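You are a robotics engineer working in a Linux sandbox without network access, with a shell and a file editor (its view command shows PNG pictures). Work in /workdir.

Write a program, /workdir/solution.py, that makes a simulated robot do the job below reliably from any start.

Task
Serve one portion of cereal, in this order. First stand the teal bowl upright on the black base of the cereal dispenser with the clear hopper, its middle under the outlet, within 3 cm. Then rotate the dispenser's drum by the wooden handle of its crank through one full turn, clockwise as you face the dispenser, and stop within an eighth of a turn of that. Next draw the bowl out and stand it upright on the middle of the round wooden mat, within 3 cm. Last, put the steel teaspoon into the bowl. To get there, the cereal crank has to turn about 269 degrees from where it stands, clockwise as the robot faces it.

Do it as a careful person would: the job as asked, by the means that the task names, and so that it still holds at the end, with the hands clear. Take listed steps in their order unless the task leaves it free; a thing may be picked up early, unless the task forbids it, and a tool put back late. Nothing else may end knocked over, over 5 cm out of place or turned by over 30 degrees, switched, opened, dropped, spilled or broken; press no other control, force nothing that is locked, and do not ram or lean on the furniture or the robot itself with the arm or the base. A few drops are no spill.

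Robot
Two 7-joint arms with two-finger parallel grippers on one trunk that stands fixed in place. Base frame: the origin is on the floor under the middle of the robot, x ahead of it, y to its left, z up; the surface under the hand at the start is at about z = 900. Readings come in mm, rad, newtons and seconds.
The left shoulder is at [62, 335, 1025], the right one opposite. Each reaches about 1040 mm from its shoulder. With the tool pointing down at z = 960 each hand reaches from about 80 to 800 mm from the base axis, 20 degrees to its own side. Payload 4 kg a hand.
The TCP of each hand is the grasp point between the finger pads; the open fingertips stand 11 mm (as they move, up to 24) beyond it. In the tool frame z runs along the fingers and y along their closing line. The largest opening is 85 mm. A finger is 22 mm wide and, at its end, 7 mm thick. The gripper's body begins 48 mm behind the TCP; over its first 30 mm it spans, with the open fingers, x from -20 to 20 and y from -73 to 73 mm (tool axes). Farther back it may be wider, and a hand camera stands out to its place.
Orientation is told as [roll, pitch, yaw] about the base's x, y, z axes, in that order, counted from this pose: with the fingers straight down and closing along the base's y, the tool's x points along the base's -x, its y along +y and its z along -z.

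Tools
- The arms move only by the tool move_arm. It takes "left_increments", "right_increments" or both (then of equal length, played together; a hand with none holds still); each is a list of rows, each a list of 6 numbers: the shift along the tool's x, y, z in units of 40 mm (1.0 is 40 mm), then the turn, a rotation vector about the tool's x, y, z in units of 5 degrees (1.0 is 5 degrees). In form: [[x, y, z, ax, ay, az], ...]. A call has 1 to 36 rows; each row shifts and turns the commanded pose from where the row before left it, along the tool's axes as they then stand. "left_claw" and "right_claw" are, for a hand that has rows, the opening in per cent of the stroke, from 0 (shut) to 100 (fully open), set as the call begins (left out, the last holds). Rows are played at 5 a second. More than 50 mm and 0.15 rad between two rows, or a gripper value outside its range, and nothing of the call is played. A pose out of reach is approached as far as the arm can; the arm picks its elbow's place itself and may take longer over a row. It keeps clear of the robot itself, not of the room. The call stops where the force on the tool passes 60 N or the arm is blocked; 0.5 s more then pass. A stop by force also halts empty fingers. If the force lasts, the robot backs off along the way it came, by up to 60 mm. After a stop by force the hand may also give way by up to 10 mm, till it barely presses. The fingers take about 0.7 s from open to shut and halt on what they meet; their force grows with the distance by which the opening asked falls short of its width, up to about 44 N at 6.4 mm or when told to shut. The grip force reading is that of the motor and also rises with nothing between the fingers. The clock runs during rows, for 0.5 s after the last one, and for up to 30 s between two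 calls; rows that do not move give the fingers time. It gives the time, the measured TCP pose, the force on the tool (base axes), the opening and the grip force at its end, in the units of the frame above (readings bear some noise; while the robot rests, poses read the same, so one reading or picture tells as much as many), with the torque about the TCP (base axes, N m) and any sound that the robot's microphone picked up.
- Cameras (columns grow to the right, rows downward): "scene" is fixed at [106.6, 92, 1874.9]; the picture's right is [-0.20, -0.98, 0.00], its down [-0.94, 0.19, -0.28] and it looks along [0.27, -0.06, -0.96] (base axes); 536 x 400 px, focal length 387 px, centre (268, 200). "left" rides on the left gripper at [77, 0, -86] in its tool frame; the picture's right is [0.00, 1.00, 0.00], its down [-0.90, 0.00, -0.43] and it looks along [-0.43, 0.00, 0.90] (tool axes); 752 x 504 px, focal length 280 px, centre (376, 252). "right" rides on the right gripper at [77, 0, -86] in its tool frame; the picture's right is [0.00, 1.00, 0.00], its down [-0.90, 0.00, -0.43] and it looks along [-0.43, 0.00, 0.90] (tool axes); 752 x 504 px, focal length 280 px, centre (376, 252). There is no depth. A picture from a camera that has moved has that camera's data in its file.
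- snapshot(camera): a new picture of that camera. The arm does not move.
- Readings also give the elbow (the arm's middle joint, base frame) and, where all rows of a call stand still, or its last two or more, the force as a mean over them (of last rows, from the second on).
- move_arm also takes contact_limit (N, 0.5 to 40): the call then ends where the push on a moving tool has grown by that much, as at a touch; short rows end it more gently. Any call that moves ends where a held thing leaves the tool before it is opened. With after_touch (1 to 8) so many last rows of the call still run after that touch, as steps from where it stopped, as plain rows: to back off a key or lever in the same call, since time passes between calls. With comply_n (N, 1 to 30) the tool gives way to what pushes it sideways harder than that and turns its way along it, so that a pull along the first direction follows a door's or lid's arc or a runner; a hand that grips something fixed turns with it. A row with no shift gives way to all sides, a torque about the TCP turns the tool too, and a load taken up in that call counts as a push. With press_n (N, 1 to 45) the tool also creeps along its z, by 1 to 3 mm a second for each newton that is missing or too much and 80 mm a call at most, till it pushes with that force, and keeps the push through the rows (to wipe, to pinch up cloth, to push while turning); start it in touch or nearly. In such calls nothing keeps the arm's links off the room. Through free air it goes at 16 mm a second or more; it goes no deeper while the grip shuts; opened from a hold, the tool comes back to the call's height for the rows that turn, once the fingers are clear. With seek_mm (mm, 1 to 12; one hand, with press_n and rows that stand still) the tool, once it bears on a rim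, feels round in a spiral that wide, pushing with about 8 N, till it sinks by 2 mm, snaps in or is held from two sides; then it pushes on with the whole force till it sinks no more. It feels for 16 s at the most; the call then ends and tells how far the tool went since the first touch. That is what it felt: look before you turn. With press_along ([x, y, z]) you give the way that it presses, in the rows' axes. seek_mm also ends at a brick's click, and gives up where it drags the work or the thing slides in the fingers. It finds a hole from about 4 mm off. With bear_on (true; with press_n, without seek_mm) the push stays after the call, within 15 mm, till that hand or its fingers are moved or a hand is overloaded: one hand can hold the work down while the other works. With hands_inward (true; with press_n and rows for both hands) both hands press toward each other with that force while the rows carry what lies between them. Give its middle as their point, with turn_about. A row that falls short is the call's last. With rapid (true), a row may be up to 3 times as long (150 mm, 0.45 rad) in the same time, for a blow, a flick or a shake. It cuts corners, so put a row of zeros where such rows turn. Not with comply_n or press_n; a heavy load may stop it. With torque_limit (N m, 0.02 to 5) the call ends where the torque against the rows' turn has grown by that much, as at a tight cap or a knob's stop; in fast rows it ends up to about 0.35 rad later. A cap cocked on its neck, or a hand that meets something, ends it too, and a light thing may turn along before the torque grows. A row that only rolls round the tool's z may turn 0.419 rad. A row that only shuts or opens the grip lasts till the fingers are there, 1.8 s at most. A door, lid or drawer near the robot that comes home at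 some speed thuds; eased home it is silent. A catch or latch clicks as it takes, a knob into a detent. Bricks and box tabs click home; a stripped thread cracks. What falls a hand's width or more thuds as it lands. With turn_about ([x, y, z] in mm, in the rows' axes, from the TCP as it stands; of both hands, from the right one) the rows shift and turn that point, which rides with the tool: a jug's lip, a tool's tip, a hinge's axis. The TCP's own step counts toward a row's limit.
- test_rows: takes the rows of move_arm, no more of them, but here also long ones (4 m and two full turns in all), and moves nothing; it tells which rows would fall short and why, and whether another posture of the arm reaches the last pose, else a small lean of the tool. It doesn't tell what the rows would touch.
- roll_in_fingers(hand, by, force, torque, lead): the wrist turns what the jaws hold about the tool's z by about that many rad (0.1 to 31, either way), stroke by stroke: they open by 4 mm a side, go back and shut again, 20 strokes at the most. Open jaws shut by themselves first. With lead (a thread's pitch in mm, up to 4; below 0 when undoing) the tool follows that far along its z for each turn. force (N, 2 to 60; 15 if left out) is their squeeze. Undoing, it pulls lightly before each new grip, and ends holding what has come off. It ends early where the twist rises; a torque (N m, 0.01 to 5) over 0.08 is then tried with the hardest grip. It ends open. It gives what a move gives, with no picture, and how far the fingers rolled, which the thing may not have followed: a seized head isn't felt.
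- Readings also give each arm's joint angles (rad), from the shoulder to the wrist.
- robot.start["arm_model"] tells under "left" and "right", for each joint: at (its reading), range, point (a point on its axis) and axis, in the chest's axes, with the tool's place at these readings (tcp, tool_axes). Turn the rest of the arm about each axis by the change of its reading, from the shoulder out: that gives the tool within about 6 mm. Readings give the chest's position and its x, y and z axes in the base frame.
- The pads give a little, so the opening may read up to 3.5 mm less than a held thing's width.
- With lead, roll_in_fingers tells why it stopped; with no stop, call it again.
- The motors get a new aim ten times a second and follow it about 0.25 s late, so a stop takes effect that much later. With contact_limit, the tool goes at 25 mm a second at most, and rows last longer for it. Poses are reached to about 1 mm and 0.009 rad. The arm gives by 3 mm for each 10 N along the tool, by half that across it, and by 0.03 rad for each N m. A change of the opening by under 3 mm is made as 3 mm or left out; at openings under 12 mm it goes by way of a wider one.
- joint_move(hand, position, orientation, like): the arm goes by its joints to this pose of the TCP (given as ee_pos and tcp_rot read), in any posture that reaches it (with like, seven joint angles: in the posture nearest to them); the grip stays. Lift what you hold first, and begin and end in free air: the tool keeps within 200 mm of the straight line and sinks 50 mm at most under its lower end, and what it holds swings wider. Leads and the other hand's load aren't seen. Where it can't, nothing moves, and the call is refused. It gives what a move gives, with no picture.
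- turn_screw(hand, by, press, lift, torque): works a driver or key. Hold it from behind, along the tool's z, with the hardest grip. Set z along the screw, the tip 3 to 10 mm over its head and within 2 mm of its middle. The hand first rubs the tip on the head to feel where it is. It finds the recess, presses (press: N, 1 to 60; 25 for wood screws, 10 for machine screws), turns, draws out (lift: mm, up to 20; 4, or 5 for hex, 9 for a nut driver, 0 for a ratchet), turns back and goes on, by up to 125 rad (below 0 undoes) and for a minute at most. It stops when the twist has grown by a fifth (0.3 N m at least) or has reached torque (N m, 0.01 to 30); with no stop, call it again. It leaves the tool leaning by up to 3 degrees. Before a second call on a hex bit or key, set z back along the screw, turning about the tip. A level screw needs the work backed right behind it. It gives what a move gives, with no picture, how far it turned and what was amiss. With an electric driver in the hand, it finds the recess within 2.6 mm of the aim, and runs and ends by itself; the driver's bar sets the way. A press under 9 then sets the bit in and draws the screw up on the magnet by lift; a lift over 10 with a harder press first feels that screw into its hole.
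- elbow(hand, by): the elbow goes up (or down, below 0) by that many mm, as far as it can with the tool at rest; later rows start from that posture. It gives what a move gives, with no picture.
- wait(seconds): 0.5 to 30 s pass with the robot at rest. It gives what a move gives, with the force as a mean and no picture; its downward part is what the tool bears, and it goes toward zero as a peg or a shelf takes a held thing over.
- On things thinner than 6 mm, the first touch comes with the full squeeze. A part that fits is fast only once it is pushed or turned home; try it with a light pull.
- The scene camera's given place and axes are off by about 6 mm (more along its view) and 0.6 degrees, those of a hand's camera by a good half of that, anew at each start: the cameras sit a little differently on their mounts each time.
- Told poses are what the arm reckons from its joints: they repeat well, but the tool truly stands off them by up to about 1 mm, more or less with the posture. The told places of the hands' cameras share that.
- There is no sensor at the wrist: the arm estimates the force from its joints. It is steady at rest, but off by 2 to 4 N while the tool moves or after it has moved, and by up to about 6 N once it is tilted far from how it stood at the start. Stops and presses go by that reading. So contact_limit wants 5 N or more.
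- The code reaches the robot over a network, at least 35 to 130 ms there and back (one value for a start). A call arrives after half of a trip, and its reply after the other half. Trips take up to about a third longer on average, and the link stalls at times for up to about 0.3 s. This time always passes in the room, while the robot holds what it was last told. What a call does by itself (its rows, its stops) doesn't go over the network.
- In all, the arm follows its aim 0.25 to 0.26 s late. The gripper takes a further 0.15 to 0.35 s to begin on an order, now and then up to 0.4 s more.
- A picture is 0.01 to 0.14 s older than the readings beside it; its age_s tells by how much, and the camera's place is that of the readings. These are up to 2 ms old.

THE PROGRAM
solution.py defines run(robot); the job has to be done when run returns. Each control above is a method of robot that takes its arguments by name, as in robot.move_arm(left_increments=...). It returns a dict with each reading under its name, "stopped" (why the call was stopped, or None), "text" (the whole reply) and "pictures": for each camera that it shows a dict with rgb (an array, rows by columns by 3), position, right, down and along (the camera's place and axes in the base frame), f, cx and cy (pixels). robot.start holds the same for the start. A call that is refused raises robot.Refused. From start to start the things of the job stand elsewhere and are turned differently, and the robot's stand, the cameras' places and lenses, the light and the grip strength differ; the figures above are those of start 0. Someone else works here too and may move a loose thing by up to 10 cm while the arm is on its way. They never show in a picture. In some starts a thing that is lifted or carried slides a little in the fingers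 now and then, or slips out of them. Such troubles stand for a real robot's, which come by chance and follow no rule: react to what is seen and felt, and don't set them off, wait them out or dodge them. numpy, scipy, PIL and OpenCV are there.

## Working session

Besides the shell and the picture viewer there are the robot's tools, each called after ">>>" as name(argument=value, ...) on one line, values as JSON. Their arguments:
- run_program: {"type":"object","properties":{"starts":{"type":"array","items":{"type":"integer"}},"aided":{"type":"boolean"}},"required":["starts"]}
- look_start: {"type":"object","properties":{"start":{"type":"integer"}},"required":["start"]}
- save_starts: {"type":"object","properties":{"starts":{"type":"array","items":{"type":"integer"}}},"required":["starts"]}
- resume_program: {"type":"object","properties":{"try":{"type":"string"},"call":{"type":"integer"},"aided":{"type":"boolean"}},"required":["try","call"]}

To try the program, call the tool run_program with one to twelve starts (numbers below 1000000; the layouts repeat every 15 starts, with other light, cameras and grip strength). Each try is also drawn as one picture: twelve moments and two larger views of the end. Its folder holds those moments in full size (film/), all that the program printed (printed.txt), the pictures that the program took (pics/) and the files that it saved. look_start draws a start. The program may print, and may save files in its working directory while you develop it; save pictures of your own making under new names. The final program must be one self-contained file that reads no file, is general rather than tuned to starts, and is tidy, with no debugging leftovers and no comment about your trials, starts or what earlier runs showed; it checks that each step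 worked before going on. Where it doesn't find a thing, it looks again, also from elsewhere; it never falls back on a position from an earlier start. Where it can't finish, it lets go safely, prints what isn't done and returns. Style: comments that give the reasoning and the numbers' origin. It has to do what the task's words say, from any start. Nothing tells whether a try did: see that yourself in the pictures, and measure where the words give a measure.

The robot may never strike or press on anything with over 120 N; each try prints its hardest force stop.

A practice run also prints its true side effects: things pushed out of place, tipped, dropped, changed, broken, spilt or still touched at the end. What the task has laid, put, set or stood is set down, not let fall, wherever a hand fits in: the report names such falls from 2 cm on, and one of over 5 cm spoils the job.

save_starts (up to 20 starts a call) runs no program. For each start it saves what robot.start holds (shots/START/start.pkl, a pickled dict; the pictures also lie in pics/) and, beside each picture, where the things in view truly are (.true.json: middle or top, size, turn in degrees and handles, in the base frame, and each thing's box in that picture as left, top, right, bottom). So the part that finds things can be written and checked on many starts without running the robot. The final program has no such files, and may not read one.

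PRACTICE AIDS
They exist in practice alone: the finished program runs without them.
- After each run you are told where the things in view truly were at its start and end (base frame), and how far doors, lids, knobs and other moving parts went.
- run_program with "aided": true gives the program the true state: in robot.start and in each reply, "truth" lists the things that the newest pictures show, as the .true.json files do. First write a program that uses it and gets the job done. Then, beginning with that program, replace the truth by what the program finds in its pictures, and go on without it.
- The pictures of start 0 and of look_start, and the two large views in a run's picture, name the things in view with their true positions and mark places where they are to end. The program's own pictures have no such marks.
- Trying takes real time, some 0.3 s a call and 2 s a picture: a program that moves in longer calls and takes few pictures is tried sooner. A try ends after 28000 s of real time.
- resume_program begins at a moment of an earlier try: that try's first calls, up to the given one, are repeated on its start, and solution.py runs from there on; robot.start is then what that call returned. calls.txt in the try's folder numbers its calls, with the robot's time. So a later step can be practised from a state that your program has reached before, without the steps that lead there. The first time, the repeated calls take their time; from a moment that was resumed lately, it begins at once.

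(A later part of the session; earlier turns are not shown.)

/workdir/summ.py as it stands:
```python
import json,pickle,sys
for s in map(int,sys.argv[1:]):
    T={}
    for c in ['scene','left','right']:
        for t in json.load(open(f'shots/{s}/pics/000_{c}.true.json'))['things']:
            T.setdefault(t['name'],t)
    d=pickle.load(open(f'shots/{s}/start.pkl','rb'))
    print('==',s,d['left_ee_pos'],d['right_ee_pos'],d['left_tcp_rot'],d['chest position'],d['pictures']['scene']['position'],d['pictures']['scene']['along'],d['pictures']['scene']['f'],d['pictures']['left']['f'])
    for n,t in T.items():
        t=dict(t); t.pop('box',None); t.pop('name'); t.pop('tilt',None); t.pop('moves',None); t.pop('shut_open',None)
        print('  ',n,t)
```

View /workdir/pics/m0.png

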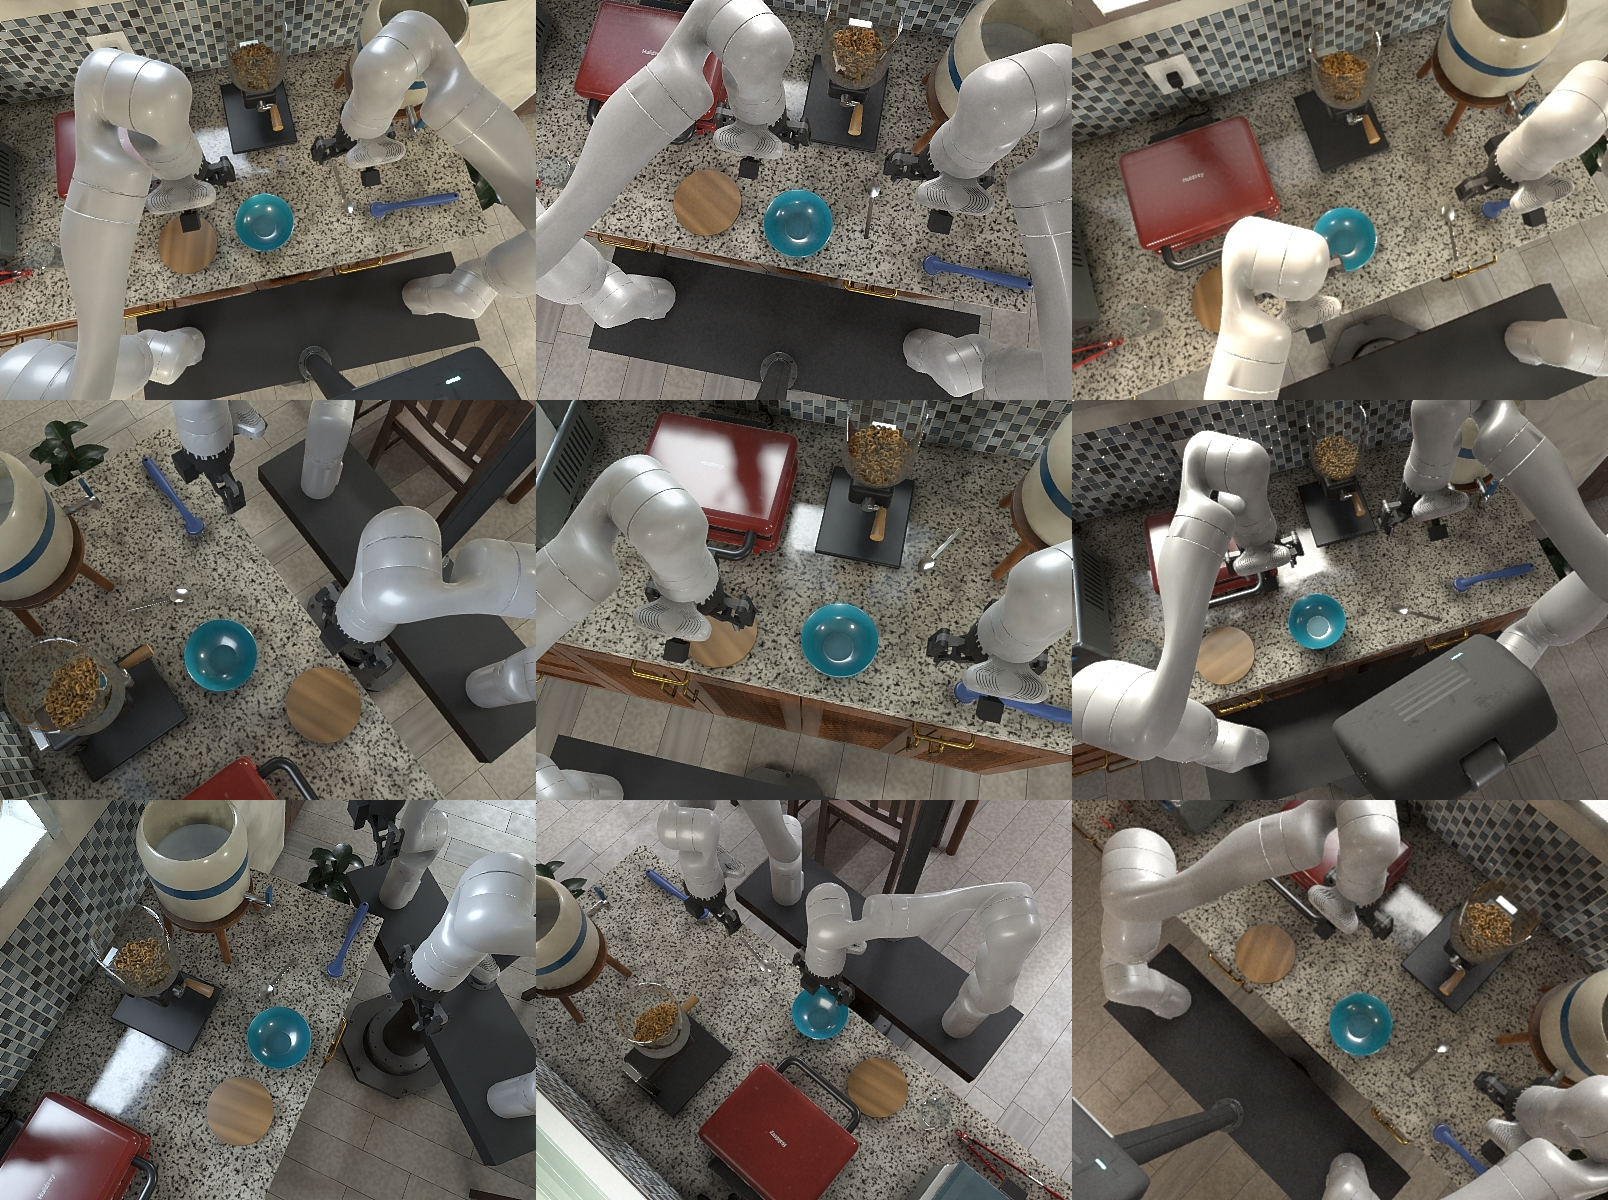

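View /workdir/pics/m1.png

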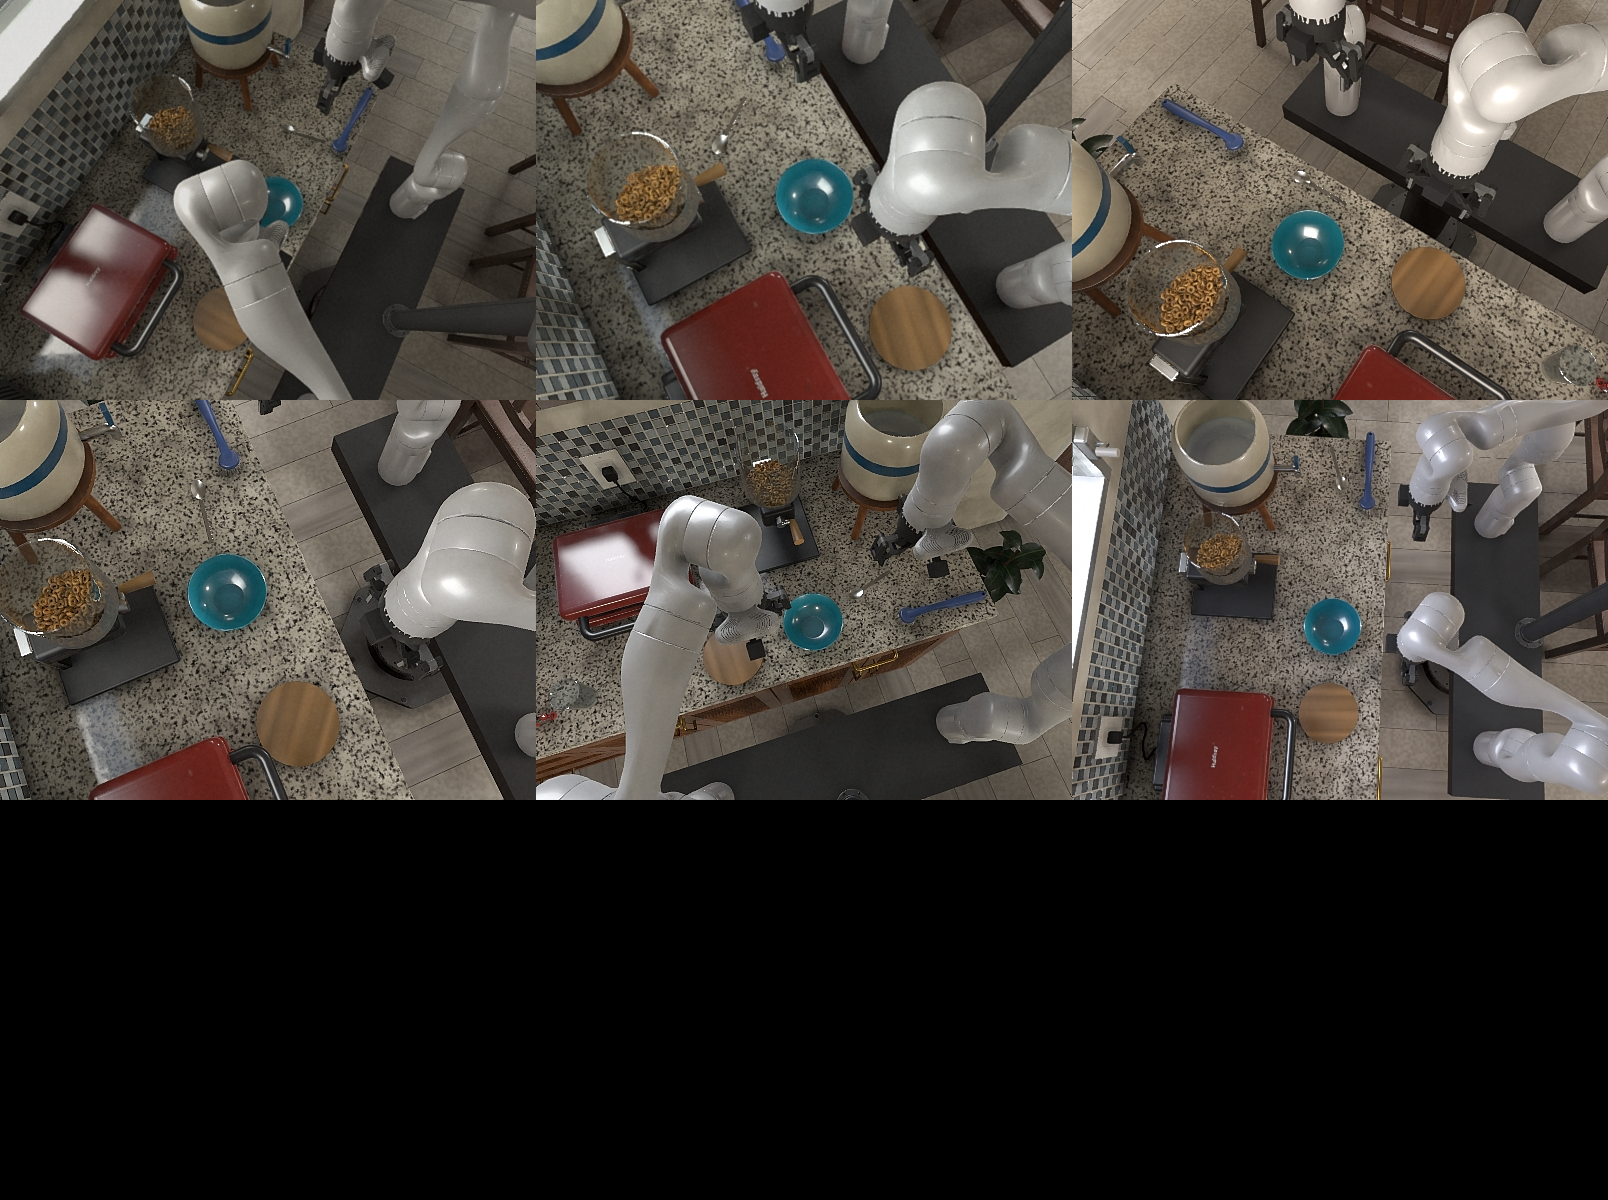

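```bash
cd /workdir; python3 summ.py 0 1 2 3 4 5 6 7 8 9 10 11 12 13 14 | grep -vE "cereal|trivet|teaspoon|drawer|switch" | cut -c1-120 | sed -e "s/'centre'://; s/'size'://" | awk '{print}' | head -120
python3 -c "
from PIL import Image
W=Image.new('RGB',(752*2,504*3))
for i,s in enumerate([0,6,11]):
    W.paste(Image.open(f'shots/{s}/pics/000_right.png'),(0,i*504))
    W.paste(Image.open(f'shots/{s}/pics/000_left.png'),(752,i*504))
W.save(f'pics/m0.png')
"
```

```text
== 0 [329.5, 181.0, 1234.8] [359.8, -109.9, 1174.2] [0.0, 0.0, 0.0] [0.2, -0.1, 1024.8] [ 106.6   92.  1874.9] [ 0.2715 
   crock spigot { [419.0, -300.0, 1128.0], 'handles': [[419.0, -300.0, 1138.0]], 'axis': [0.0, -1.0, 0.0], 'piv
   water crock { [549.0, -300.0, 1078.0],  [220.0, 282.0, 363.0], 'yaw': -90.0, 'foot_top_z': [897.0, 12
   dish brush { [289.0, -320.0, 920.0],  [250.0, 50.0, 39.0], 'yaw': 90.0, 'foot_top_z': [900.0, 939.0],
   sandwich press plate { [553.0, 380.0, 993.0], 'handles': [[393.0, 380.0, 985.0]], 'axis': [0.0, 1.0, 0.0], '
   sandwich press { [576.0, 380.0, 934.0],  [300.0, 263.0, 67.0], 'yaw': -90.0, 'foot_top_z': [900.0, 96
== 1 [366.2, 87.3, 1174.1] [332.1, -176.4, 1212.5] [0.0, 0.0, 0.002] [-0.3, -0.1, 1024.7] [ 115.6  -17.3 1896.1] [ 0.209
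   crock spigot { [419.0, -300.0, 1128.0], 'handles': [[419.0, -300.0, 1138.0]], 'axis': [0.0, -1.0, 0.0], 'piv
   water crock { [549.0, -300.0, 1078.0],  [220.0, 282.0, 363.0], 'yaw': -90.0, 'foot_top_z': [897.0, 12
   dish brush { [240.0, -376.0, 920.0],  [250.0, 50.0, 39.0], 'yaw': 90.0, 'foot_top_z': [900.0, 939.0],
   sandwich press plate { [553.0, 380.0, 993.0], 'handles': [[392.0, 380.0, 985.0]], 'axis': [0.0, 1.0, 0.0], '
   sandwich press { [576.0, 380.0, 934.0],  [300.0, 263.0, 67.0], 'yaw': -90.0, 'foot_top_z': [900.0, 96
== 2 [354.3, 127.9, 1174.1] [393.3, -239.1, 1174.7] [0.0, -0.002, 0.002] [-0.0, -0.1, 1024.7] [ 273.8   89.5 1937.3] [ 0
   crock spigot { [519.0, -400.0, 1128.0], 'handles': [[519.0, -400.0, 1138.0]], 'axis': [0.0, -1.0, 0.0], 'piv
   dish brush { [378.0, -420.0, 920.0],  [250.0, 50.0, 39.0], 'yaw': 90.0, 'foot_top_z': [900.0, 939.0],
   water crock { [649.0, -400.0, 1078.0],  [220.0, 282.0, 363.0], 'yaw': -90.0, 'foot_top_z': [897.0, 12
   sandwich press plate { [653.0, 280.0, 993.0], 'handles': [[493.0, 280.0, 985.0]], 'axis': [0.0, 1.0, 0.0], '
   sandwich press { [676.0, 280.0, 934.0],  [300.0, 263.0, 67.0], 'yaw': -90.0, 'foot_top_z': [900.0, 96
   measuring beaker { [418.0, 480.0, 948.0],  [68.0, 65.0, 95.0], 'yaw': 90.0, 'foot_top_z': [900.0, 995
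== 3 [366.6, 83.8, 1174.0] [389.3, -244.4, 1174.2] [0.0, 0.0, 0.002] [-0.0, -0.1, 1024.7] [ 563.9  139.9 1905. ] [-0.16 
   crock spigot { [569.0, -400.0, 1128.0], 'handles': [[569.0, -400.0, 1138.0]], 'axis': [0.0, -1.0, 0.0], 'piv
   dish brush { [422.0, -420.0, 920.0],  [250.0, 50.0, 39.0], 'yaw': 90.0, 'foot_top_z': [900.0, 939.0],
   water crock { [699.0, -400.0, 1078.0],  [220.0, 282.0, 363.0], 'yaw': -90.0, 'foot_top_z': [897.0, 12
   sandwich press plate { [703.0, 280.0, 993.0], 'handles': [[543.0, 280.0, 985.0]], 'axis': [0.0, 1.0, 0.0], '
== 4 [358.9, 113.3, 1174.2] [369.2, -273.7, 1174.2] [0.0, 0.0, 0.002] [0.2, -0.0, 1024.8] [ 136.8  -79.2 1939.1] [ 0.346
   crock spigot { [569.0, -450.0, 1128.0], 'handles': [[569.0, -450.0, 1138.0]], 'axis': [0.0, -1.0, 0.0], 'piv
   dish brush { [390.0, -424.0, 920.0],  [250.0, 50.0, 39.0], 'yaw': 90.0, 'foot_top_z': [900.0, 939.0],
   sandwich press plate { [703.0, 230.0, 993.0], 'handles': [[543.0, 230.0, 985.0]], 'axis': [0.0, 1.0, 0.0], '
   water crock { [699.0, -450.0, 1078.0],  [220.0, 282.0, 363.0], 'yaw': -90.0, 'foot_top_z': [897.0, 12
   measuring beaker { [430.0, 476.0, 948.0],  [68.0, 65.0, 95.0], 'yaw': 90.0, 'foot_top_z': [900.0, 995
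== 5 [350.1, 137.8, 1173.9] [341.8, -157.3, 1210.0] [0.0, 0.0, 0.0] [0.1, -0.0, 1024.7] [ -10.3  105.5 1898.8] [ 0.3332 
   crock spigot { [419.0, -400.0, 1128.0], 'handles': [[419.0, -400.0, 1138.0]], 'axis': [0.0, -1.0, 0.0], 'piv
   sandwich press plate { [553.0, 280.0, 993.0], 'handles': [[393.0, 280.0, 985.0]], 'axis': [0.0, 1.0, 0.0], '
   sandwich press { [576.0, 280.0, 934.0],  [300.0, 263.0, 67.0], 'yaw': -90.0, 'foot_top_z': [900.0, 96
   water crock { [549.0, -400.0, 1078.0],  [220.0, 282.0, 363.0], 'yaw': -90.0, 'foot_top_z': [897.0, 12
   dish brush { [277.0, -420.0, 920.0],  [250.0, 50.0, 39.0], 'yaw': 90.0, 'foot_top_z': [900.0, 939.0],
   measuring beaker { [317.0, 480.0, 948.0],  [68.0, 65.0, 95.0], 'yaw': 90.0, 'foot_top_z': [900.0, 995
== 6 [365.2, 90.7, 1173.7] [312.7, -208.9, 1225.1] [0.0, 0.0, 0.0] [-0.1, 0.0, 1024.7] [ 675.   245.1 1874.7] [-0.1162 -
   crock spigot { [508.0, -226.0, 1128.0], 'handles': [[508.0, -226.0, 1138.0]], 'axis': [-0.71, -0.71, 0.0], '
   dish brush { [316.0, -165.0, 920.0],  [250.0, 50.0, 39.0], 'yaw': 45.0, 'foot_top_z': [900.0, 939.0],
   water crock { [600.0, -318.0, 1078.0],  [220.0, 282.0, 363.0], 'yaw': -135.0, 'foot_top_z': [897.0, 1
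== 7 [371.6, 58.2, 1174.1] [399.9, -227.1, 1174.2] [0.0, 0.0, 0.0] [0.1, -0.2, 1024.8] [ 727.4  299.2 2252.1] [-0.2533 -
   crock spigot { [519.0, -500.0, 1128.0], 'handles': [[519.0, -500.0, 1138.0]], 'axis': [0.0, -1.0, 0.0], 'piv
   dish brush { [340.0, -486.0, 920.0],  [250.0, 50.0, 39.0], 'yaw': 90.0, 'foot_top_z': [900.0, 939.0],
   sandwich press plate { [653.0, 180.0, 993.0], 'handles': [[492.0, 180.0, 985.0]], 'axis': [0.0, 1.0, 0.0], '
   water crock { [649.0, -500.0, 1078.0],  [220.0, 282.0, 363.0], 'yaw': -90.0, 'foot_top_z': [897.0, 12
   sandwich press { [676.0, 180.0, 934.0],  [300.0, 263.0, 67.0], 'yaw': -90.0, 'foot_top_z': [900.0, 96
   measuring beaker { [380.0, 414.0, 948.0],  [68.0, 65.0, 95.0], 'yaw': 90.0, 'foot_top_z': [900.0, 995
== 8 [458.6, 32.3, 1174.0] [382.9, -385.6, 1173.7] [0.0, -0.001, 0.002] [0.0, 0.0, 1024.8] [ 228.5 -144.  1952.9] [ 0.12
   crock spigot { [469.0, -450.0, 1128.0], 'handles': [[469.0, -450.0, 1138.0]], 'axis': [0.0, -1.0, 0.0], 'piv
   water crock { [599.0, -450.0, 1078.0],  [220.0, 282.0, 363.0], 'yaw': -90.0, 'foot_top_z': [897.0, 12
   dish brush { [290.0, -498.0, 920.0],  [250.0, 50.0, 39.0], 'yaw': 90.0, 'foot_top_z': [900.0, 939.0],
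   sandwich press plate { [603.0, 230.0, 993.0], 'handles': [[442.0, 230.0, 985.0]], 'axis': [0.0, 1.0, 0.0], '
   sandwich press { [626.0, 230.0, 934.0],  [300.0, 263.0, 67.0], 'yaw': -90.0, 'foot_top_z': [900.0, 96
   sandwich press plug { [838.0, 200.0, 1050.0],  [28.0, 34.0, 43.0], 'yaw': -90.0, 'foot_top_z': [1033.
== 9 [367.3, 81.5, 1173.9] [354.8, -291.4, 1198.3] [0.0, 0.0, 0.002] [-0.2, -0.0, 1024.8] [ 245.1  169.9 1912.3] [ 0.137
   crock spigot { [519.0, -400.0, 1128.0], 'handles': [[519.0, -400.0, 1138.0]], 'axis': [0.0, -1.0, 0.0], 'piv
   dish brush { [310.0, -420.0, 920.0],  [250.0, 50.0, 39.0], 'yaw': 90.0, 'foot_top_z': [900.0, 939.0],
   water crock { [649.0, -400.0, 1078.0],  [220.0, 282.0, 363.0], 'yaw': -90.0, 'foot_top_z': [897.0, 12
   sandwich press plate { [653.0, 280.0, 993.0], 'handles': [[492.0, 280.0, 985.0]], 'axis': [0.0, 1.0, 0.0], '
   sandwich press { [676.0, 280.0, 934.0],  [300.0, 263.0, 67.0], 'yaw': -90.0, 'foot_top_z': [900.0, 96
== 10 [350.8, 134.6, 1203.5] [341.4, -156.8, 1220.0] [0.0, 0.002, -0.001] [0.1, 0.2, 1024.7] [ 513.4  213.6 1928. ] [-0.
   crock spigot { [469.0, -450.0, 1128.0], 'handles': [[469.0, -450.0, 1138.0]], 'axis': [0.0, -1.0, 0.0], 'piv
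   sandwich press plate { [603.0, 230.0, 993.0], 'handles': [[443.0, 230.0, 985.0]], 'axis': [0.0, 1.0, 0.0], '
   dish brush { [290.0, -413.0, 920.0],  [250.0, 50.0, 39.0], 'yaw': 90.0, 'foot_top_z': [900.0, 939.0],
   sandwich press { [626.0, 230.0, 934.0],  [300.0, 263.0, 67.0], 'yaw': -90.0, 'foot_top_z': [900.0, 96
   water crock { [599.0, -450.0, 1078.0],  [220.0, 282.0, 363.0], 'yaw': -90.0, 'foot_top_z': [897.0, 12
   measuring beaker { [330.0, 487.0, 948.0],  [68.0, 65.0, 95.0], 'yaw': 90.0, 'foot_top_z': [900.0, 995
== 11 [372.0, 56.0, 1174.2] [317.8, -201.9, 1242.5] [0.0, -0.002, 0.0] [0.0, -0.1, 1024.8] [ 707.5   85.1 1864.8] [-0.32
   crock spigot { [569.0, -450.0, 1128.0], 'handles': [[569.0, -450.0, 1138.0]], 'axis': [0.0, -1.0, 0.0], 'piv
   sandwich press plate { [703.0, 230.0, 993.0], 'handles': [[543.0, 230.0, 985.0]], 'axis': [0.0, 1.0, 0.0], '
   measuring beaker { [430.0, 402.0, 948.0],  [68.0, 65.0, 95.0], 'yaw': 90.0, 'foot_top_z': [900.0, 995
   dish brush { [390.0, -498.0, 920.0],  [250.0, 50.0, 39.0], 'yaw': 90.0, 'foot_top_z': [900.0, 939.0],
== 12 [372.9, 51.6, 1206.5] [389.3, -379.8, 1173.9] [0.0, -0.002, 0.0] [-0.2, 0.2, 1024.9] [ 569.3  117.9 1908.5] [-0.09
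   crock spigot { [619.0, -450.0, 1128.0], 'handles': [[619.0, -450.0, 1138.0]], 'axis': [0.0, -1.0, 0.0], 'piv
   dish brush { [440.0, -501.0, 920.0],  [250.0, 50.0, 39.0], 'yaw': 90.0, 'foot_top_z': [900.0, 939.0],
   water crock { [749.0, -450.0, 1078.0],  [220.0, 282.0, 363.0], 'yaw': -90.0, 'foot_top_z': [897.0, 12
   measuring beaker { [480.0, 399.0, 948.0],  [68.0, 65.0, 95.0], 'yaw': 90.0, 'foot_top_z': [900.0, 995
== 13 [363.2, 97.7, 1174.1] [405.1, -218.0, 1174.1] [0.0, 0.0, 0.0] [-0.1, 0.1, 1024.8] [ 132.8   64.5 1854.5] [ 0.3162 
   crock spigot { [519.0, -300.0, 1128.0], 'handles': [[519.0, -300.0, 1138.0]], 'axis': [0.0, -1.0, 0.0], 'piv
   dish brush { [340.0, -360.0, 920.0],  [250.0, 50.0, 39.0], 'yaw': 90.0, 'foot_top_z': [900.0, 939.0],
   water crock { [649.0, -300.0, 1078.0],  [220.0, 282.0, 363.0], 'yaw': -90.0, 'foot_top_z': [897.0, 12
   sandwich press plate { [653.0, 380.0, 993.0], 'handles': [[493.0, 380.0, 985.0]], 'axis': [0.0, 1.0, 0.0], '
== 14 [350.4, 136.6, 1174.1] [337.0, -166.8, 1173.6] [0.0, 0.0, 0.002] [-0.0, 0.0, 1024.9] [ 495.9  294.8 2314. ] [ 0.01
   crock spigot { [619.0, -300.0, 1128.0], 'handles': [[619.0, -300.0, 1138.0]], 'axis': [0.0, -1.0, 0.0], 'piv
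   dish brush { [440.0, -393.0, 920.0],  [250.0, 50.0, 39.0], 'yaw': 90.0, 'foot_top_z': [900.0, 939.0],
```

View /workdir/pics/m0.png

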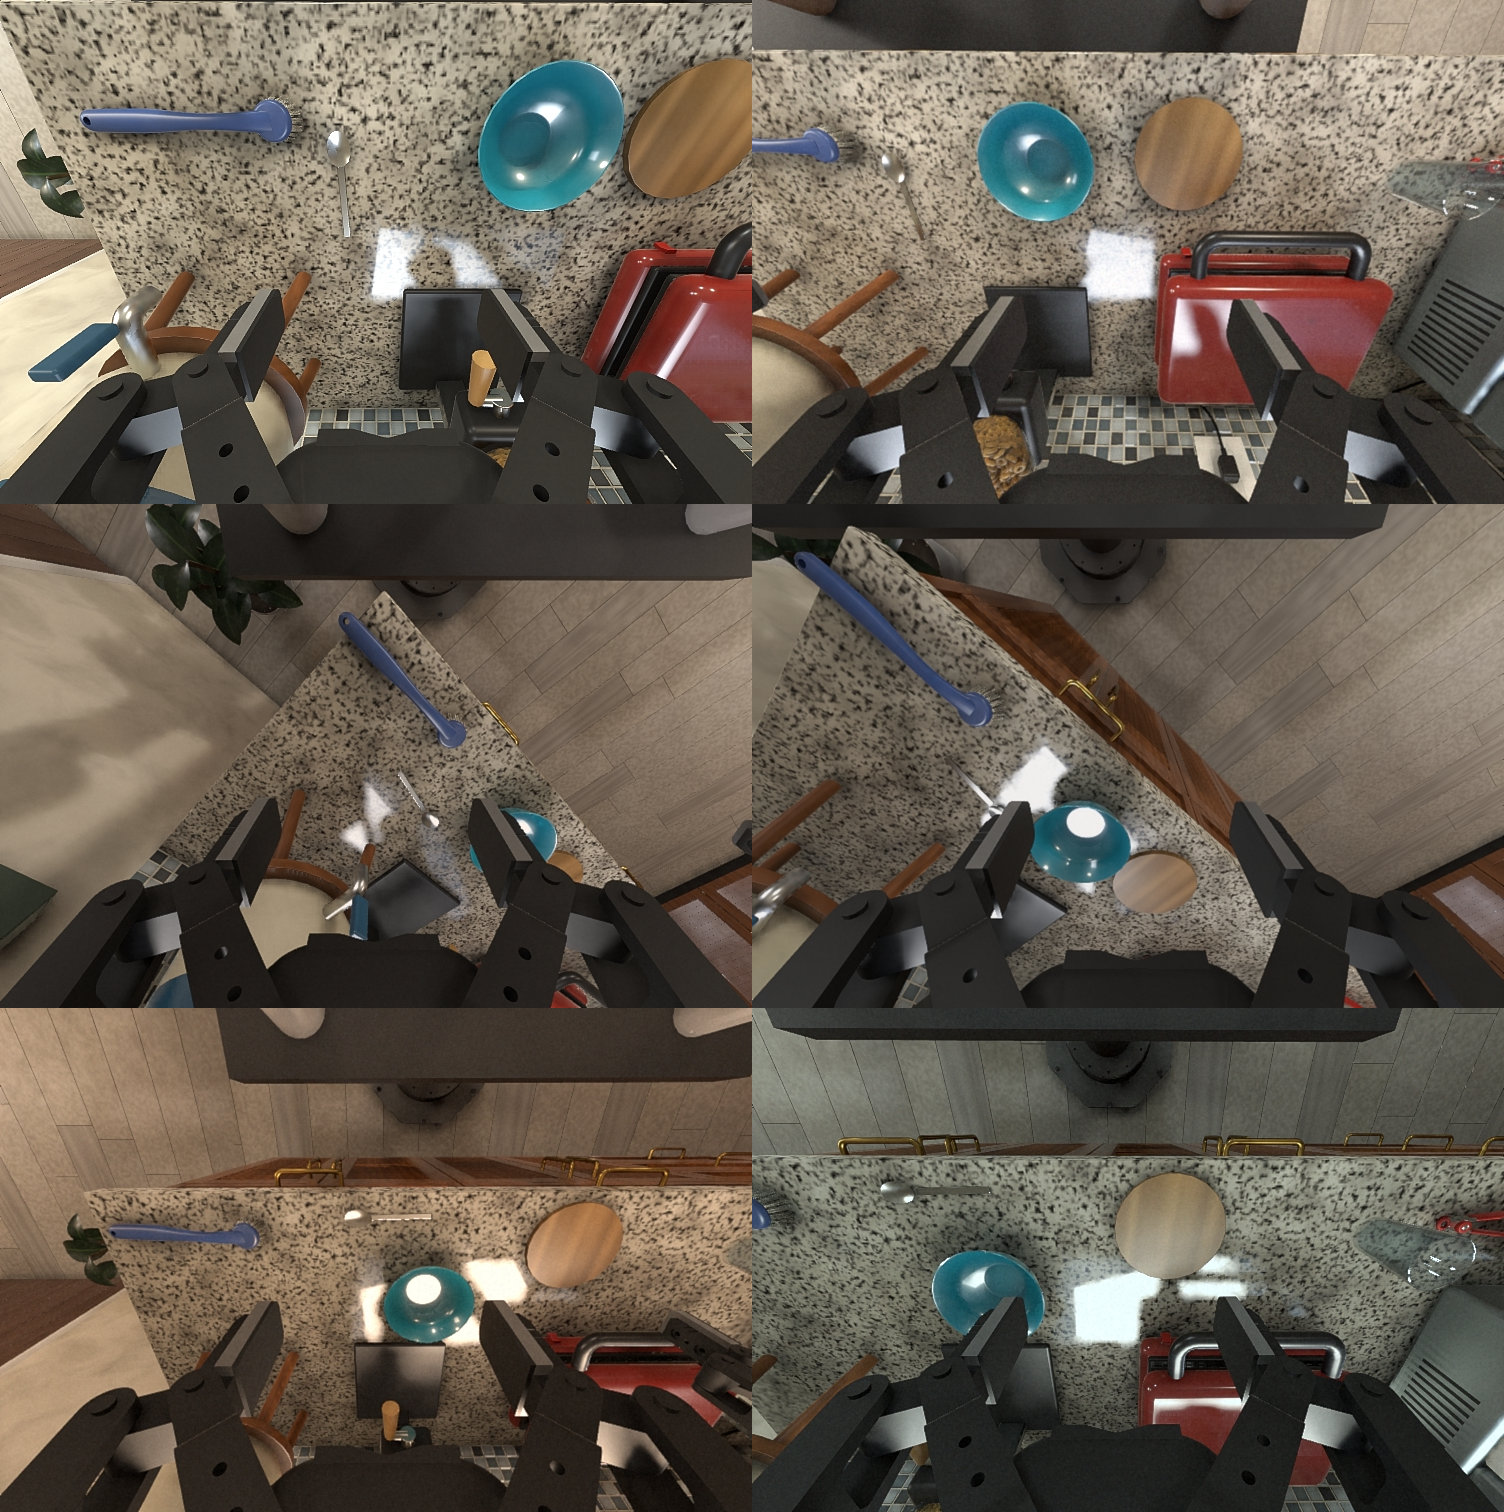

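```bash
mkdir -p /workdir/dev; cd /workdir; cat > dev/lib0.py <<'E'
import numpy as np, math, pickle
from scipy.spatial.transform import Rotation as Rot
R0=np.diag([-1.,1,-1])
def unit(v): v=np.asarray(v,float); return v/np.linalg.norm(v)
def rpy2R(r): return Rot.from_euler('xyz',r).as_matrix()@R0
def R2rpy(R): return Rot.from_matrix(R@R0).as_euler('xyz').tolist()
def axes(z,x):
    z=unit(z); x=np.asarray(x,float); x=unit(x-z*(x@z)); return np.column_stack([x,np.cross(z,x),z])
class Arm:
    def __init__(s,robot,side,S): s.r=robot; s.side=side; s.S=S
    @property
    def p(s): return np.array(s.S['last'][s.side+'_ee_pos'])
    @property
    def R(s): return rpy2R(s.S['last'][s.side+'_tcp_rot'])
    @property
    def q(s): return np.array(s.S['last'][s.side+'_joint angles'])
    def rows(s,way,step=40,turn=0.14):
        p,R=s.p,s.R; rows=[]
        for p1,R1 in way:
            p1=np.asarray(p1,float)
            rv=Rot.from_matrix(R.T@R1).as_rotvec()
            n=max(1,int(math.ceil(max(np.linalg.norm(p1-p)/step,np.linalg.norm(rv)/turn))))
            d=(p1-p)/n
            for i in range(n):
                rows.append(list(R.T@d/40)+list(np.degrees(rv/n)/5)); R=R@Rot.from_rotvec(rv/n).as_matrix()
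            p=p1
        return [[float(v) for v in r] for r in rows]
    def go(s,way,claw=None,step=40,turn=0.14,hold=0,**kw):
        rows=s.rows(way,step,turn)+[[0.]*6]*hold
        for i in range(0,len(rows),36):
            a={s.side+'_increments':rows[i:i+36]}
            if claw is not None: a[s.side+'_claw']=claw
            r=s.r.move_arm(**a,**kw); s.S['last']=r
            s.show(r,way[-1][0])
            if r['stopped']: break
        return r
    def show(s,r,want=None):
        k=s.side
        print(k,'t',r['t'],'want',None if want is None else np.round(want,1),'pos',r[k+'_ee_pos'],'rot',r[k+'_tcp_rot'],'F',r[k+'_ft_force'],'M',r[k+'_moment'],'gap',r[k+'_finger_gap'],r[k+'_grip_force'],'q',r[k+'_joint angles'],'stop',r['stopped'],list(r.get('pictures',{})), r.get('sound'))
def truth(d,name):
    for t in d['truth']:
        if t['name']==name: return t
E
cat dev/lib0.py > solution.py; cat >> solution.py <<'E'
def run(robot):
    S={'last':robot.start}
    print(type(robot.start['truth']), str(robot.start['truth'])[:300])
    L=Arm(robot,'left',S); Rr=Arm(robot,'right',S)
    piv=np.array([702,-80,1063.])
    r=L.go([([330,300,1250],L.R)]); print(r['text']); print(r.keys())
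    # level view, camera below
    Rh=axes([1,0,0],[0,0,-1])
    print(robot.test_rows(right_increments=Rr.rows([([520,-80,1100],Rh)])))
    r=Rr.go([([520,-80,1100],Rh)]); print(r['text'])
    r=robot.snapshot(camera='right'); print(r['text'], r.keys())
    Rs=axes([1,0,0],[0,1,0])
    r=Rr.go([([520,-80,1063],Rs)])
    Ru=axes([1,0,0],[0,0,1])
    r=Rr.go([([560,-106,1063],Ru)])
    Rv=axes([0.7,0.7,0],[0,0,-1])
    r=Rr.go([([520,-80,1063],Rs),([520,-80,1100],Rh),([600,-220,1080],Rv)])
    Rv=axes([0.7,0.7,-0.2],[0,0,-1])
    r=Rr.go([([500,-170,1030],Rv)])
    r=Rr.go([([450,-300,1200],R0)])
    Rv=axes([0.15,-1,-0.45],[0,0,-1])
    r=L.go([([500,200,1200],L.R),([660,70,1110],Rv)])
    r=robot.snapshot(camera='scene')
E
```

```text
(no output)
```

>>> run_program(starts=[3], aided=true)

```text
start 3: the program ran to its end; ended at 31 s after 11 calls; force stops 0; side effects: none; picture: runs/002_start3/film.png
truly, at the start (base frame, mm): cereal bowl middle [532.0, -49.0, 930.0], turned 93.0 degrees; spot under the cereal dispenser top [742.0, -80.0, 912.0], turned -90.0 degrees; cereal crank middle [670.0, -99.0, 1063.0], turned to 91.2 degrees (shut 0.0, open 360.0); trivet middle [418.0, 142.0, 905.0], turned -64.0 degrees; teaspoon middle [581.0, -233.0, 903.0], turned 160.0 degrees; crock spigot middle [569.0, -400.0, 1128.0], turned to 0.0 degrees (shut 0.0, open 70.0); dish brush middle [422.0, -420.0, 920.0], turned 90.0 degrees; sandwich press switch middle [589.0, 170.0, 928.0], turned to -7.0 degrees (shut -7.0, open 7.0); water crock middle [699.0, -400.0, 1078.0], turned -90.0 degrees; sandwich press plate middle [703.0, 280.0, 993.0], turned to -0.0 degrees (shut 0.0, open 100.0); water cupboard drawer middle [559.0, -278.0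, 771.0], slid to 0.0 (shut 0.0, open 406.0); cereal dispenser middle [760.0, -80.0, 1080.0], turned -90.0 degrees
truly, at the end (base frame, mm): cereal bowl middle [532.0, -49.0, 930.0], turned 93.0 degrees; spot under the cereal dispenser top [742.0, -80.0, 912.0], turned -90.0 degrees; cereal crank middle [670.0, -99.0, 1063.0], turned to 91.2 degrees (shut 0.0, open 360.0); trivet middle [418.0, 142.0, 905.0], turned -64.0 degrees; teaspoon middle [581.0, -233.0, 903.0], turned 160.0 degrees; crock spigot middle [569.0, -400.0, 1128.0], turned to 0.0 degrees (shut 0.0, open 70.0); sandwich press switch middle [589.0, 170.0, 928.0], turned to -7.0 degrees (shut -7.0, open 7.0); sandwich press plate middle [703.0, 280.0, 993.0], turned to -0.0 degrees (shut 0.0, open 100.0); cereal dispenser middle [760.0, -80.0, 1080.0], turned -90.0 degrees; sandwich press middle [726.0, 280.0, 934.0], turned -90.0 degrees; dish brush middle [422.0, -420.0, 920.0], turned 90.0 degrees; water crock middle [699.0, -400.0, 1078.0], turned -90.0 degrees; sandwich press plug middle [938.0, 250.0, 1050.0], turned -90.0 degrees; sandwich press cord middle [910.0, 257.0, 933.0]; water cupboard drawer middle [559.0, -278.0, 771.0], slid to 0.0 (shut 0.0, open 406.0); snack cupboard drawer middle [559.0, 327.0, 771.0], slid to 0.0 (shut 0.0, open 406.0)
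truly, parts that move: cereal crank turns from 0 (shut) to 360 (open) degrees: 91.2 at the start, 91.2 to 91.2 on the way, 91.2 at the end; crock spigot turns from 0 (shut) to 70 (open) degrees: 0 at the start, 0 to 0 on the way, 0 at the end; sandwich press switch turns from -7 (shut) to 7 (open) degrees: -7 at the start, -7 to -7 on the way, -7 at the end; sandwich press plate turns from 0 (shut) to 100 (open) degrees: -0 at the start, -0 to -0 on the way, -0 at the end; water cupboard drawer slides from 0 (shut) to 406 (open) mm: 0 at the start, 0 to 0 on the way, 0 at the end; door-side garden louvre first slat turns from 0 (shut) to 76 (open) degrees: 35 at the start, 35 to 35 on the way, 35 at the end; snack cupboard drawer slides from 0 (shut) to 406 (open) mm: 0 at the start, 0 to 0 on the way, 0 at the end
 [0.0, 406.0]}, {'name': 'cereal dispenser', 'centre': [760.0, -80.0, 1080.0], 'size': [180.0, 215.0, 360.0], 'yaw': -90.0, 'tilt': 0, 'foot_top_z': [900.0, 1260.0]}], 'pictures': {}}
right t 6.5 want [ 520  -80 1100] pos [520.7, -79.8, 1099.4] rot [-1.44, -1.569, 1.433] F [-3.4, -0.1, 3.8] M [-0.01, 0.58, 0.28] gap 85.0 0.0 q [-1.63, -0.585, -2.388, 2.323, 2.203, 1.044, 0.051] stop None [] None
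t: 6.5
left_ee_pos: [331.2, 298.8, 1250.4]
left_tcp_rot: [0.0, 0.0, 0.0]
left_ft_force: [-0.7, 1.0, 1.3]
left_moment: [-0.37, -0.12, -0.01]
left_finger_gap: 85.0
left_grip_force: 0.0
left_joint angles: [0.318, -0.054, 0.19, 1.25, 0.01, 1.944, 3.016]
left_elbow: [41.1, 342.1, 1445.2]
right_ee_pos: [520.7, -79.8, 1099.4]
right_tcp_rot: [-1.44, -1.569, 1.433]
right_ft_force: [-3.4, -0.1, 3.8]
right_moment: [-0.01, 0.58, 0.28]
right_finger_gap: 85.0
right_grip_force: 0.0
right_joint angles: [-1.63, -0.585, -2.388, 2.323, 2.203, 1.044, 0.051]
right_elbow: [58.0, -94.2, 1373.0]
right joints allow a turn about the tool's z of: [3.316, -1.047]
chest position: [-0.0, -0.1, 1024.7]
chest axes: [[1.0, 0.0, 0.0], [0.0, 1.0, 0.0], [0.0, 0.0, 1.0]]
taken dict_keys(['stopped', 'text', 'taken', 'truth', 'pictures'])
right t 9.5 want [ 520  -80 1063] pos [518.7, -80.5, 1064.0] rot [1.571, 0.002, -1.566] F [-2.2, 1.1, 1.3] M [0.08, 0.22, 0.12] gap 85.0 0.1 q [-1.782, -0.651, -2.585, 2.363, 2.222, 1.19, -1.613] stop None [] None
right t 12.6 want [ 560 -106 1063] pos [560.0, -105.7, 1063.1] rot [-1.407, 1.568, 1.732] F [-1.7, 0.7, 1.4] M [0.04, 0.2, 0.12] gap 85.0 0.0 q [-2.267, -0.599, -3.025, 2.356, 2.347, 1.391, -3.06] stop None [] None
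right t 19.0 want [ 600 -220 1080] pos [547.7, -124.5, 1093.0] rot [0.066, -1.567, 0.192] F [-1.7, 0.6, 0.8] M [0.05, 0.09, 0.19] gap 85.0 0.1 q [-1.986, -0.579, -2.241, 2.531, 3.065, 1.306, -0.426] stop None [] None
right t 19.8 want [ 500 -170 1030] pos [547.8, -124.6, 1093.2] rot [0.127, -1.567, 0.131] F [-2.4, 0.3, 1.8] M [0.01, 0.13, 0.16] gap 85.0 0.1 q [-2.016, -0.562, -2.29, 2.531, 3.051, 1.311, -0.393] stop None [] None
right t 25.1 want [ 450 -300 1200] pos [474.5, -255.5, 1173.9] rot [0.04, -0.393, 0.045] F [0.5, 2.5, 0.1] M [-0.33, 0.07, -0.02] gap 85.0 0.1 q [-1.691, 0.007, -1.834, 1.527, 0.002, 1.222, 3.054] stop None [] None
left t 31.1 want [ 660   70 1110] pos [621.7, 101.4, 1130.5] rot [-0.244, -0.888, -0.92] F [0.4, 3.2, 1.4] M [-0.24, 0.02, 0.1] gap 85.0 0.1 q [-0.342, 1.492, -2.517, 1.396, 1.527, 1.611, 3.06] stop None [] None
```

```bash
cd /workdir/runs/002_start3; ls . pics film; cut -c1-700 printed.txt | sed -n '1,2p;19,28p'; cat calls.txt | cut -c1-200
```

```text
.:
calls.txt
film
film.png
pics
printed.txt
solution.py

film:
00_0s.png
01_6s.png
02_6s.png
03_13s.png
04_19s.png
05_19s.png
06_25s.png
07_25s.png
08_31s.png
09_31s.png
10_31s.png
11_31s.png

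pics:
000_left.json
000_left.png
000_right.json
000_right.png
000_scene.json
000_scene.png
005_right.json
005_right.png
016_scene.json
016_scene.png
<class 'list'> [{'name': 'cereal bowl', 'centre': [532.0, -49.0, 930.0], 'size': [144.0, 144.0, 59.0], 'yaw': 93.0, 'tilt': 0, 'foot_top_z': [900.0, 959.0]}, {'name': 'spot under the cereal dispenser', 'top': [742.0, -80.0, 912.0], 'size': [30.0, 30.0], 'yaw': -90.0}, {'name': 'cereal crank', 'centre': [670.0, -99
left t 2.5 want [ 330  300 1250] pos [331.1, 299.0, 1250.5] rot [0.0, 0.0, 0.002] F [-0.8, -0.3, 1.8] M [-0.05, -0.14, 0.05] gap 85.0 0.0 q [0.318, -0.054, 0.19, 1.25, 0.01, 1.944, 3.016] stop None [] None
right_elbow: [138.0, -425.9, 1427.0]
left joints allow a turn about the tool's z of: [0.0, -6.109]
chest position: [-0.0, -0.1, 1024.7]
chest axes: [[1.0, 0.0, 0.0], [0.0, 1.0, 0.0], [0.0, 0.0, 1.0]]
dict_keys(['stopped', 'text', 't', 'left_ee_pos', 'left_tcp_rot', 'left_ft_force', 'left_moment', 'left_finger_gap', 'left_grip_force', 'left_joint angles', 'left_elbow', 'right_ee_pos', 'right_tcp_rot', 'right_ft_force', 'right_moment', 'right_finger_gap', 'right_grip_force', 'right_joint angles', 'right_elbow', "left joints allow a turn about the tool's z of", 'chest position', 'chest axes', 'truth', 'pictures'])
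{'stopped': None, 'text': 'every row is in reach', 'every row is in reach': '', 'truth': [{'name': 'cereal bowl', 'centre': [532.0, -49.0, 930.0], 'size': [144.0, 144.0, 59.0], 'yaw': 93.0, 'tilt': 0, 'foot_top_z': [900.0, 959.0]}, {'name': 'spot under the cereal dispenser', 'top': [742.0, -80.0, 912.0], 'size': [30.0, 30.0], 'yaw': -90.0}, {'name': 'cereal crank', 'centre': [670.0, -99.0, 1063.0], 'handles': [[654.0, -106.0, 1062.0]], 'moves': 'turns', 'axis': [1.0, 0.0, 0.0], 'pivot': [702.0, -80.0, 1063.0], 'now': 91.2, 'shut_open': [0.0, 360.0]}, {'name': 'trivet', 'centre': [418.0, 142.0, 905.0], 'size': [150.0, 150.0, 10.0], 'yaw': -64.0, 'tilt': 0, 'foot_top_z': [900.0, 910.0]}, {'nam
right t 6.5 want [ 520  -80 1100] pos [520.7, -79.8, 1099.4] rot [-1.44, -1.569, 1.433] F [-3.4, -0.1, 3.8] M [-0.01, 0.58, 0.28] gap 85.0 0.0 q [-1.63, -0.585, -2.388, 2.323, 2.203, 1.044, 0.051] stop None [] None
t: 6.5
left_ee_pos: [331.2, 298.8, 1250.4]
left_tcp_rot: [0.0, 0.0, 0.0]
1 2.5 s move_arm
2 2.6 s test_rows
3 6.5 s move_arm
4 6.5 s snapshot
5 9.5 s move_arm
6 12.6 s move_arm
7 19.0 s move_arm
8 19.8 s move_arm
9 25.1 s move_arm
10 31.1 s move_arm
11 31.2 s snapshot
```

View /workdir/runs/002_start3/film.png

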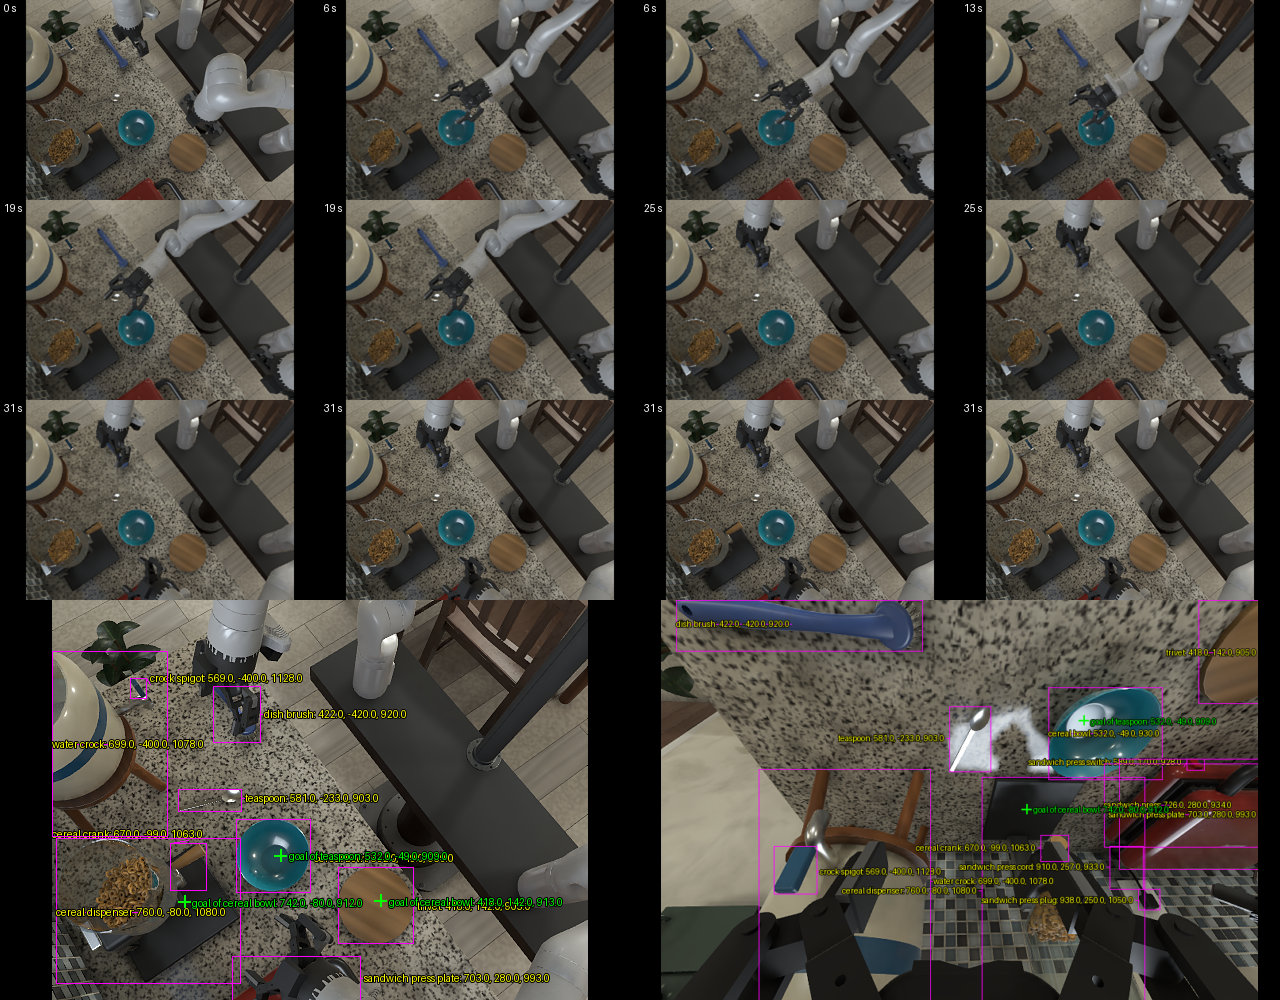

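```bash
cd /workdir; python3 -c "
from PIL import Image
im=Image.open('runs/002_start3/pics/005_right.png').rotate(180); im.resize((1504,1008),Image.LANCZOS).save('pics/a.png')"; cat runs/002_start3/pics/005_right.json
```

```text
{"position": [434.0, -79.0, 1022.3], "right": [0.0044, 1.0, -0.0033], "down": [-0.4291, 0.0049, 0.9032], "along": [0.9032, -0.0024, 0.4291], "f": 280.3, "cx": 376.0, "cy": 252.0, "age_s": 0.033}
```

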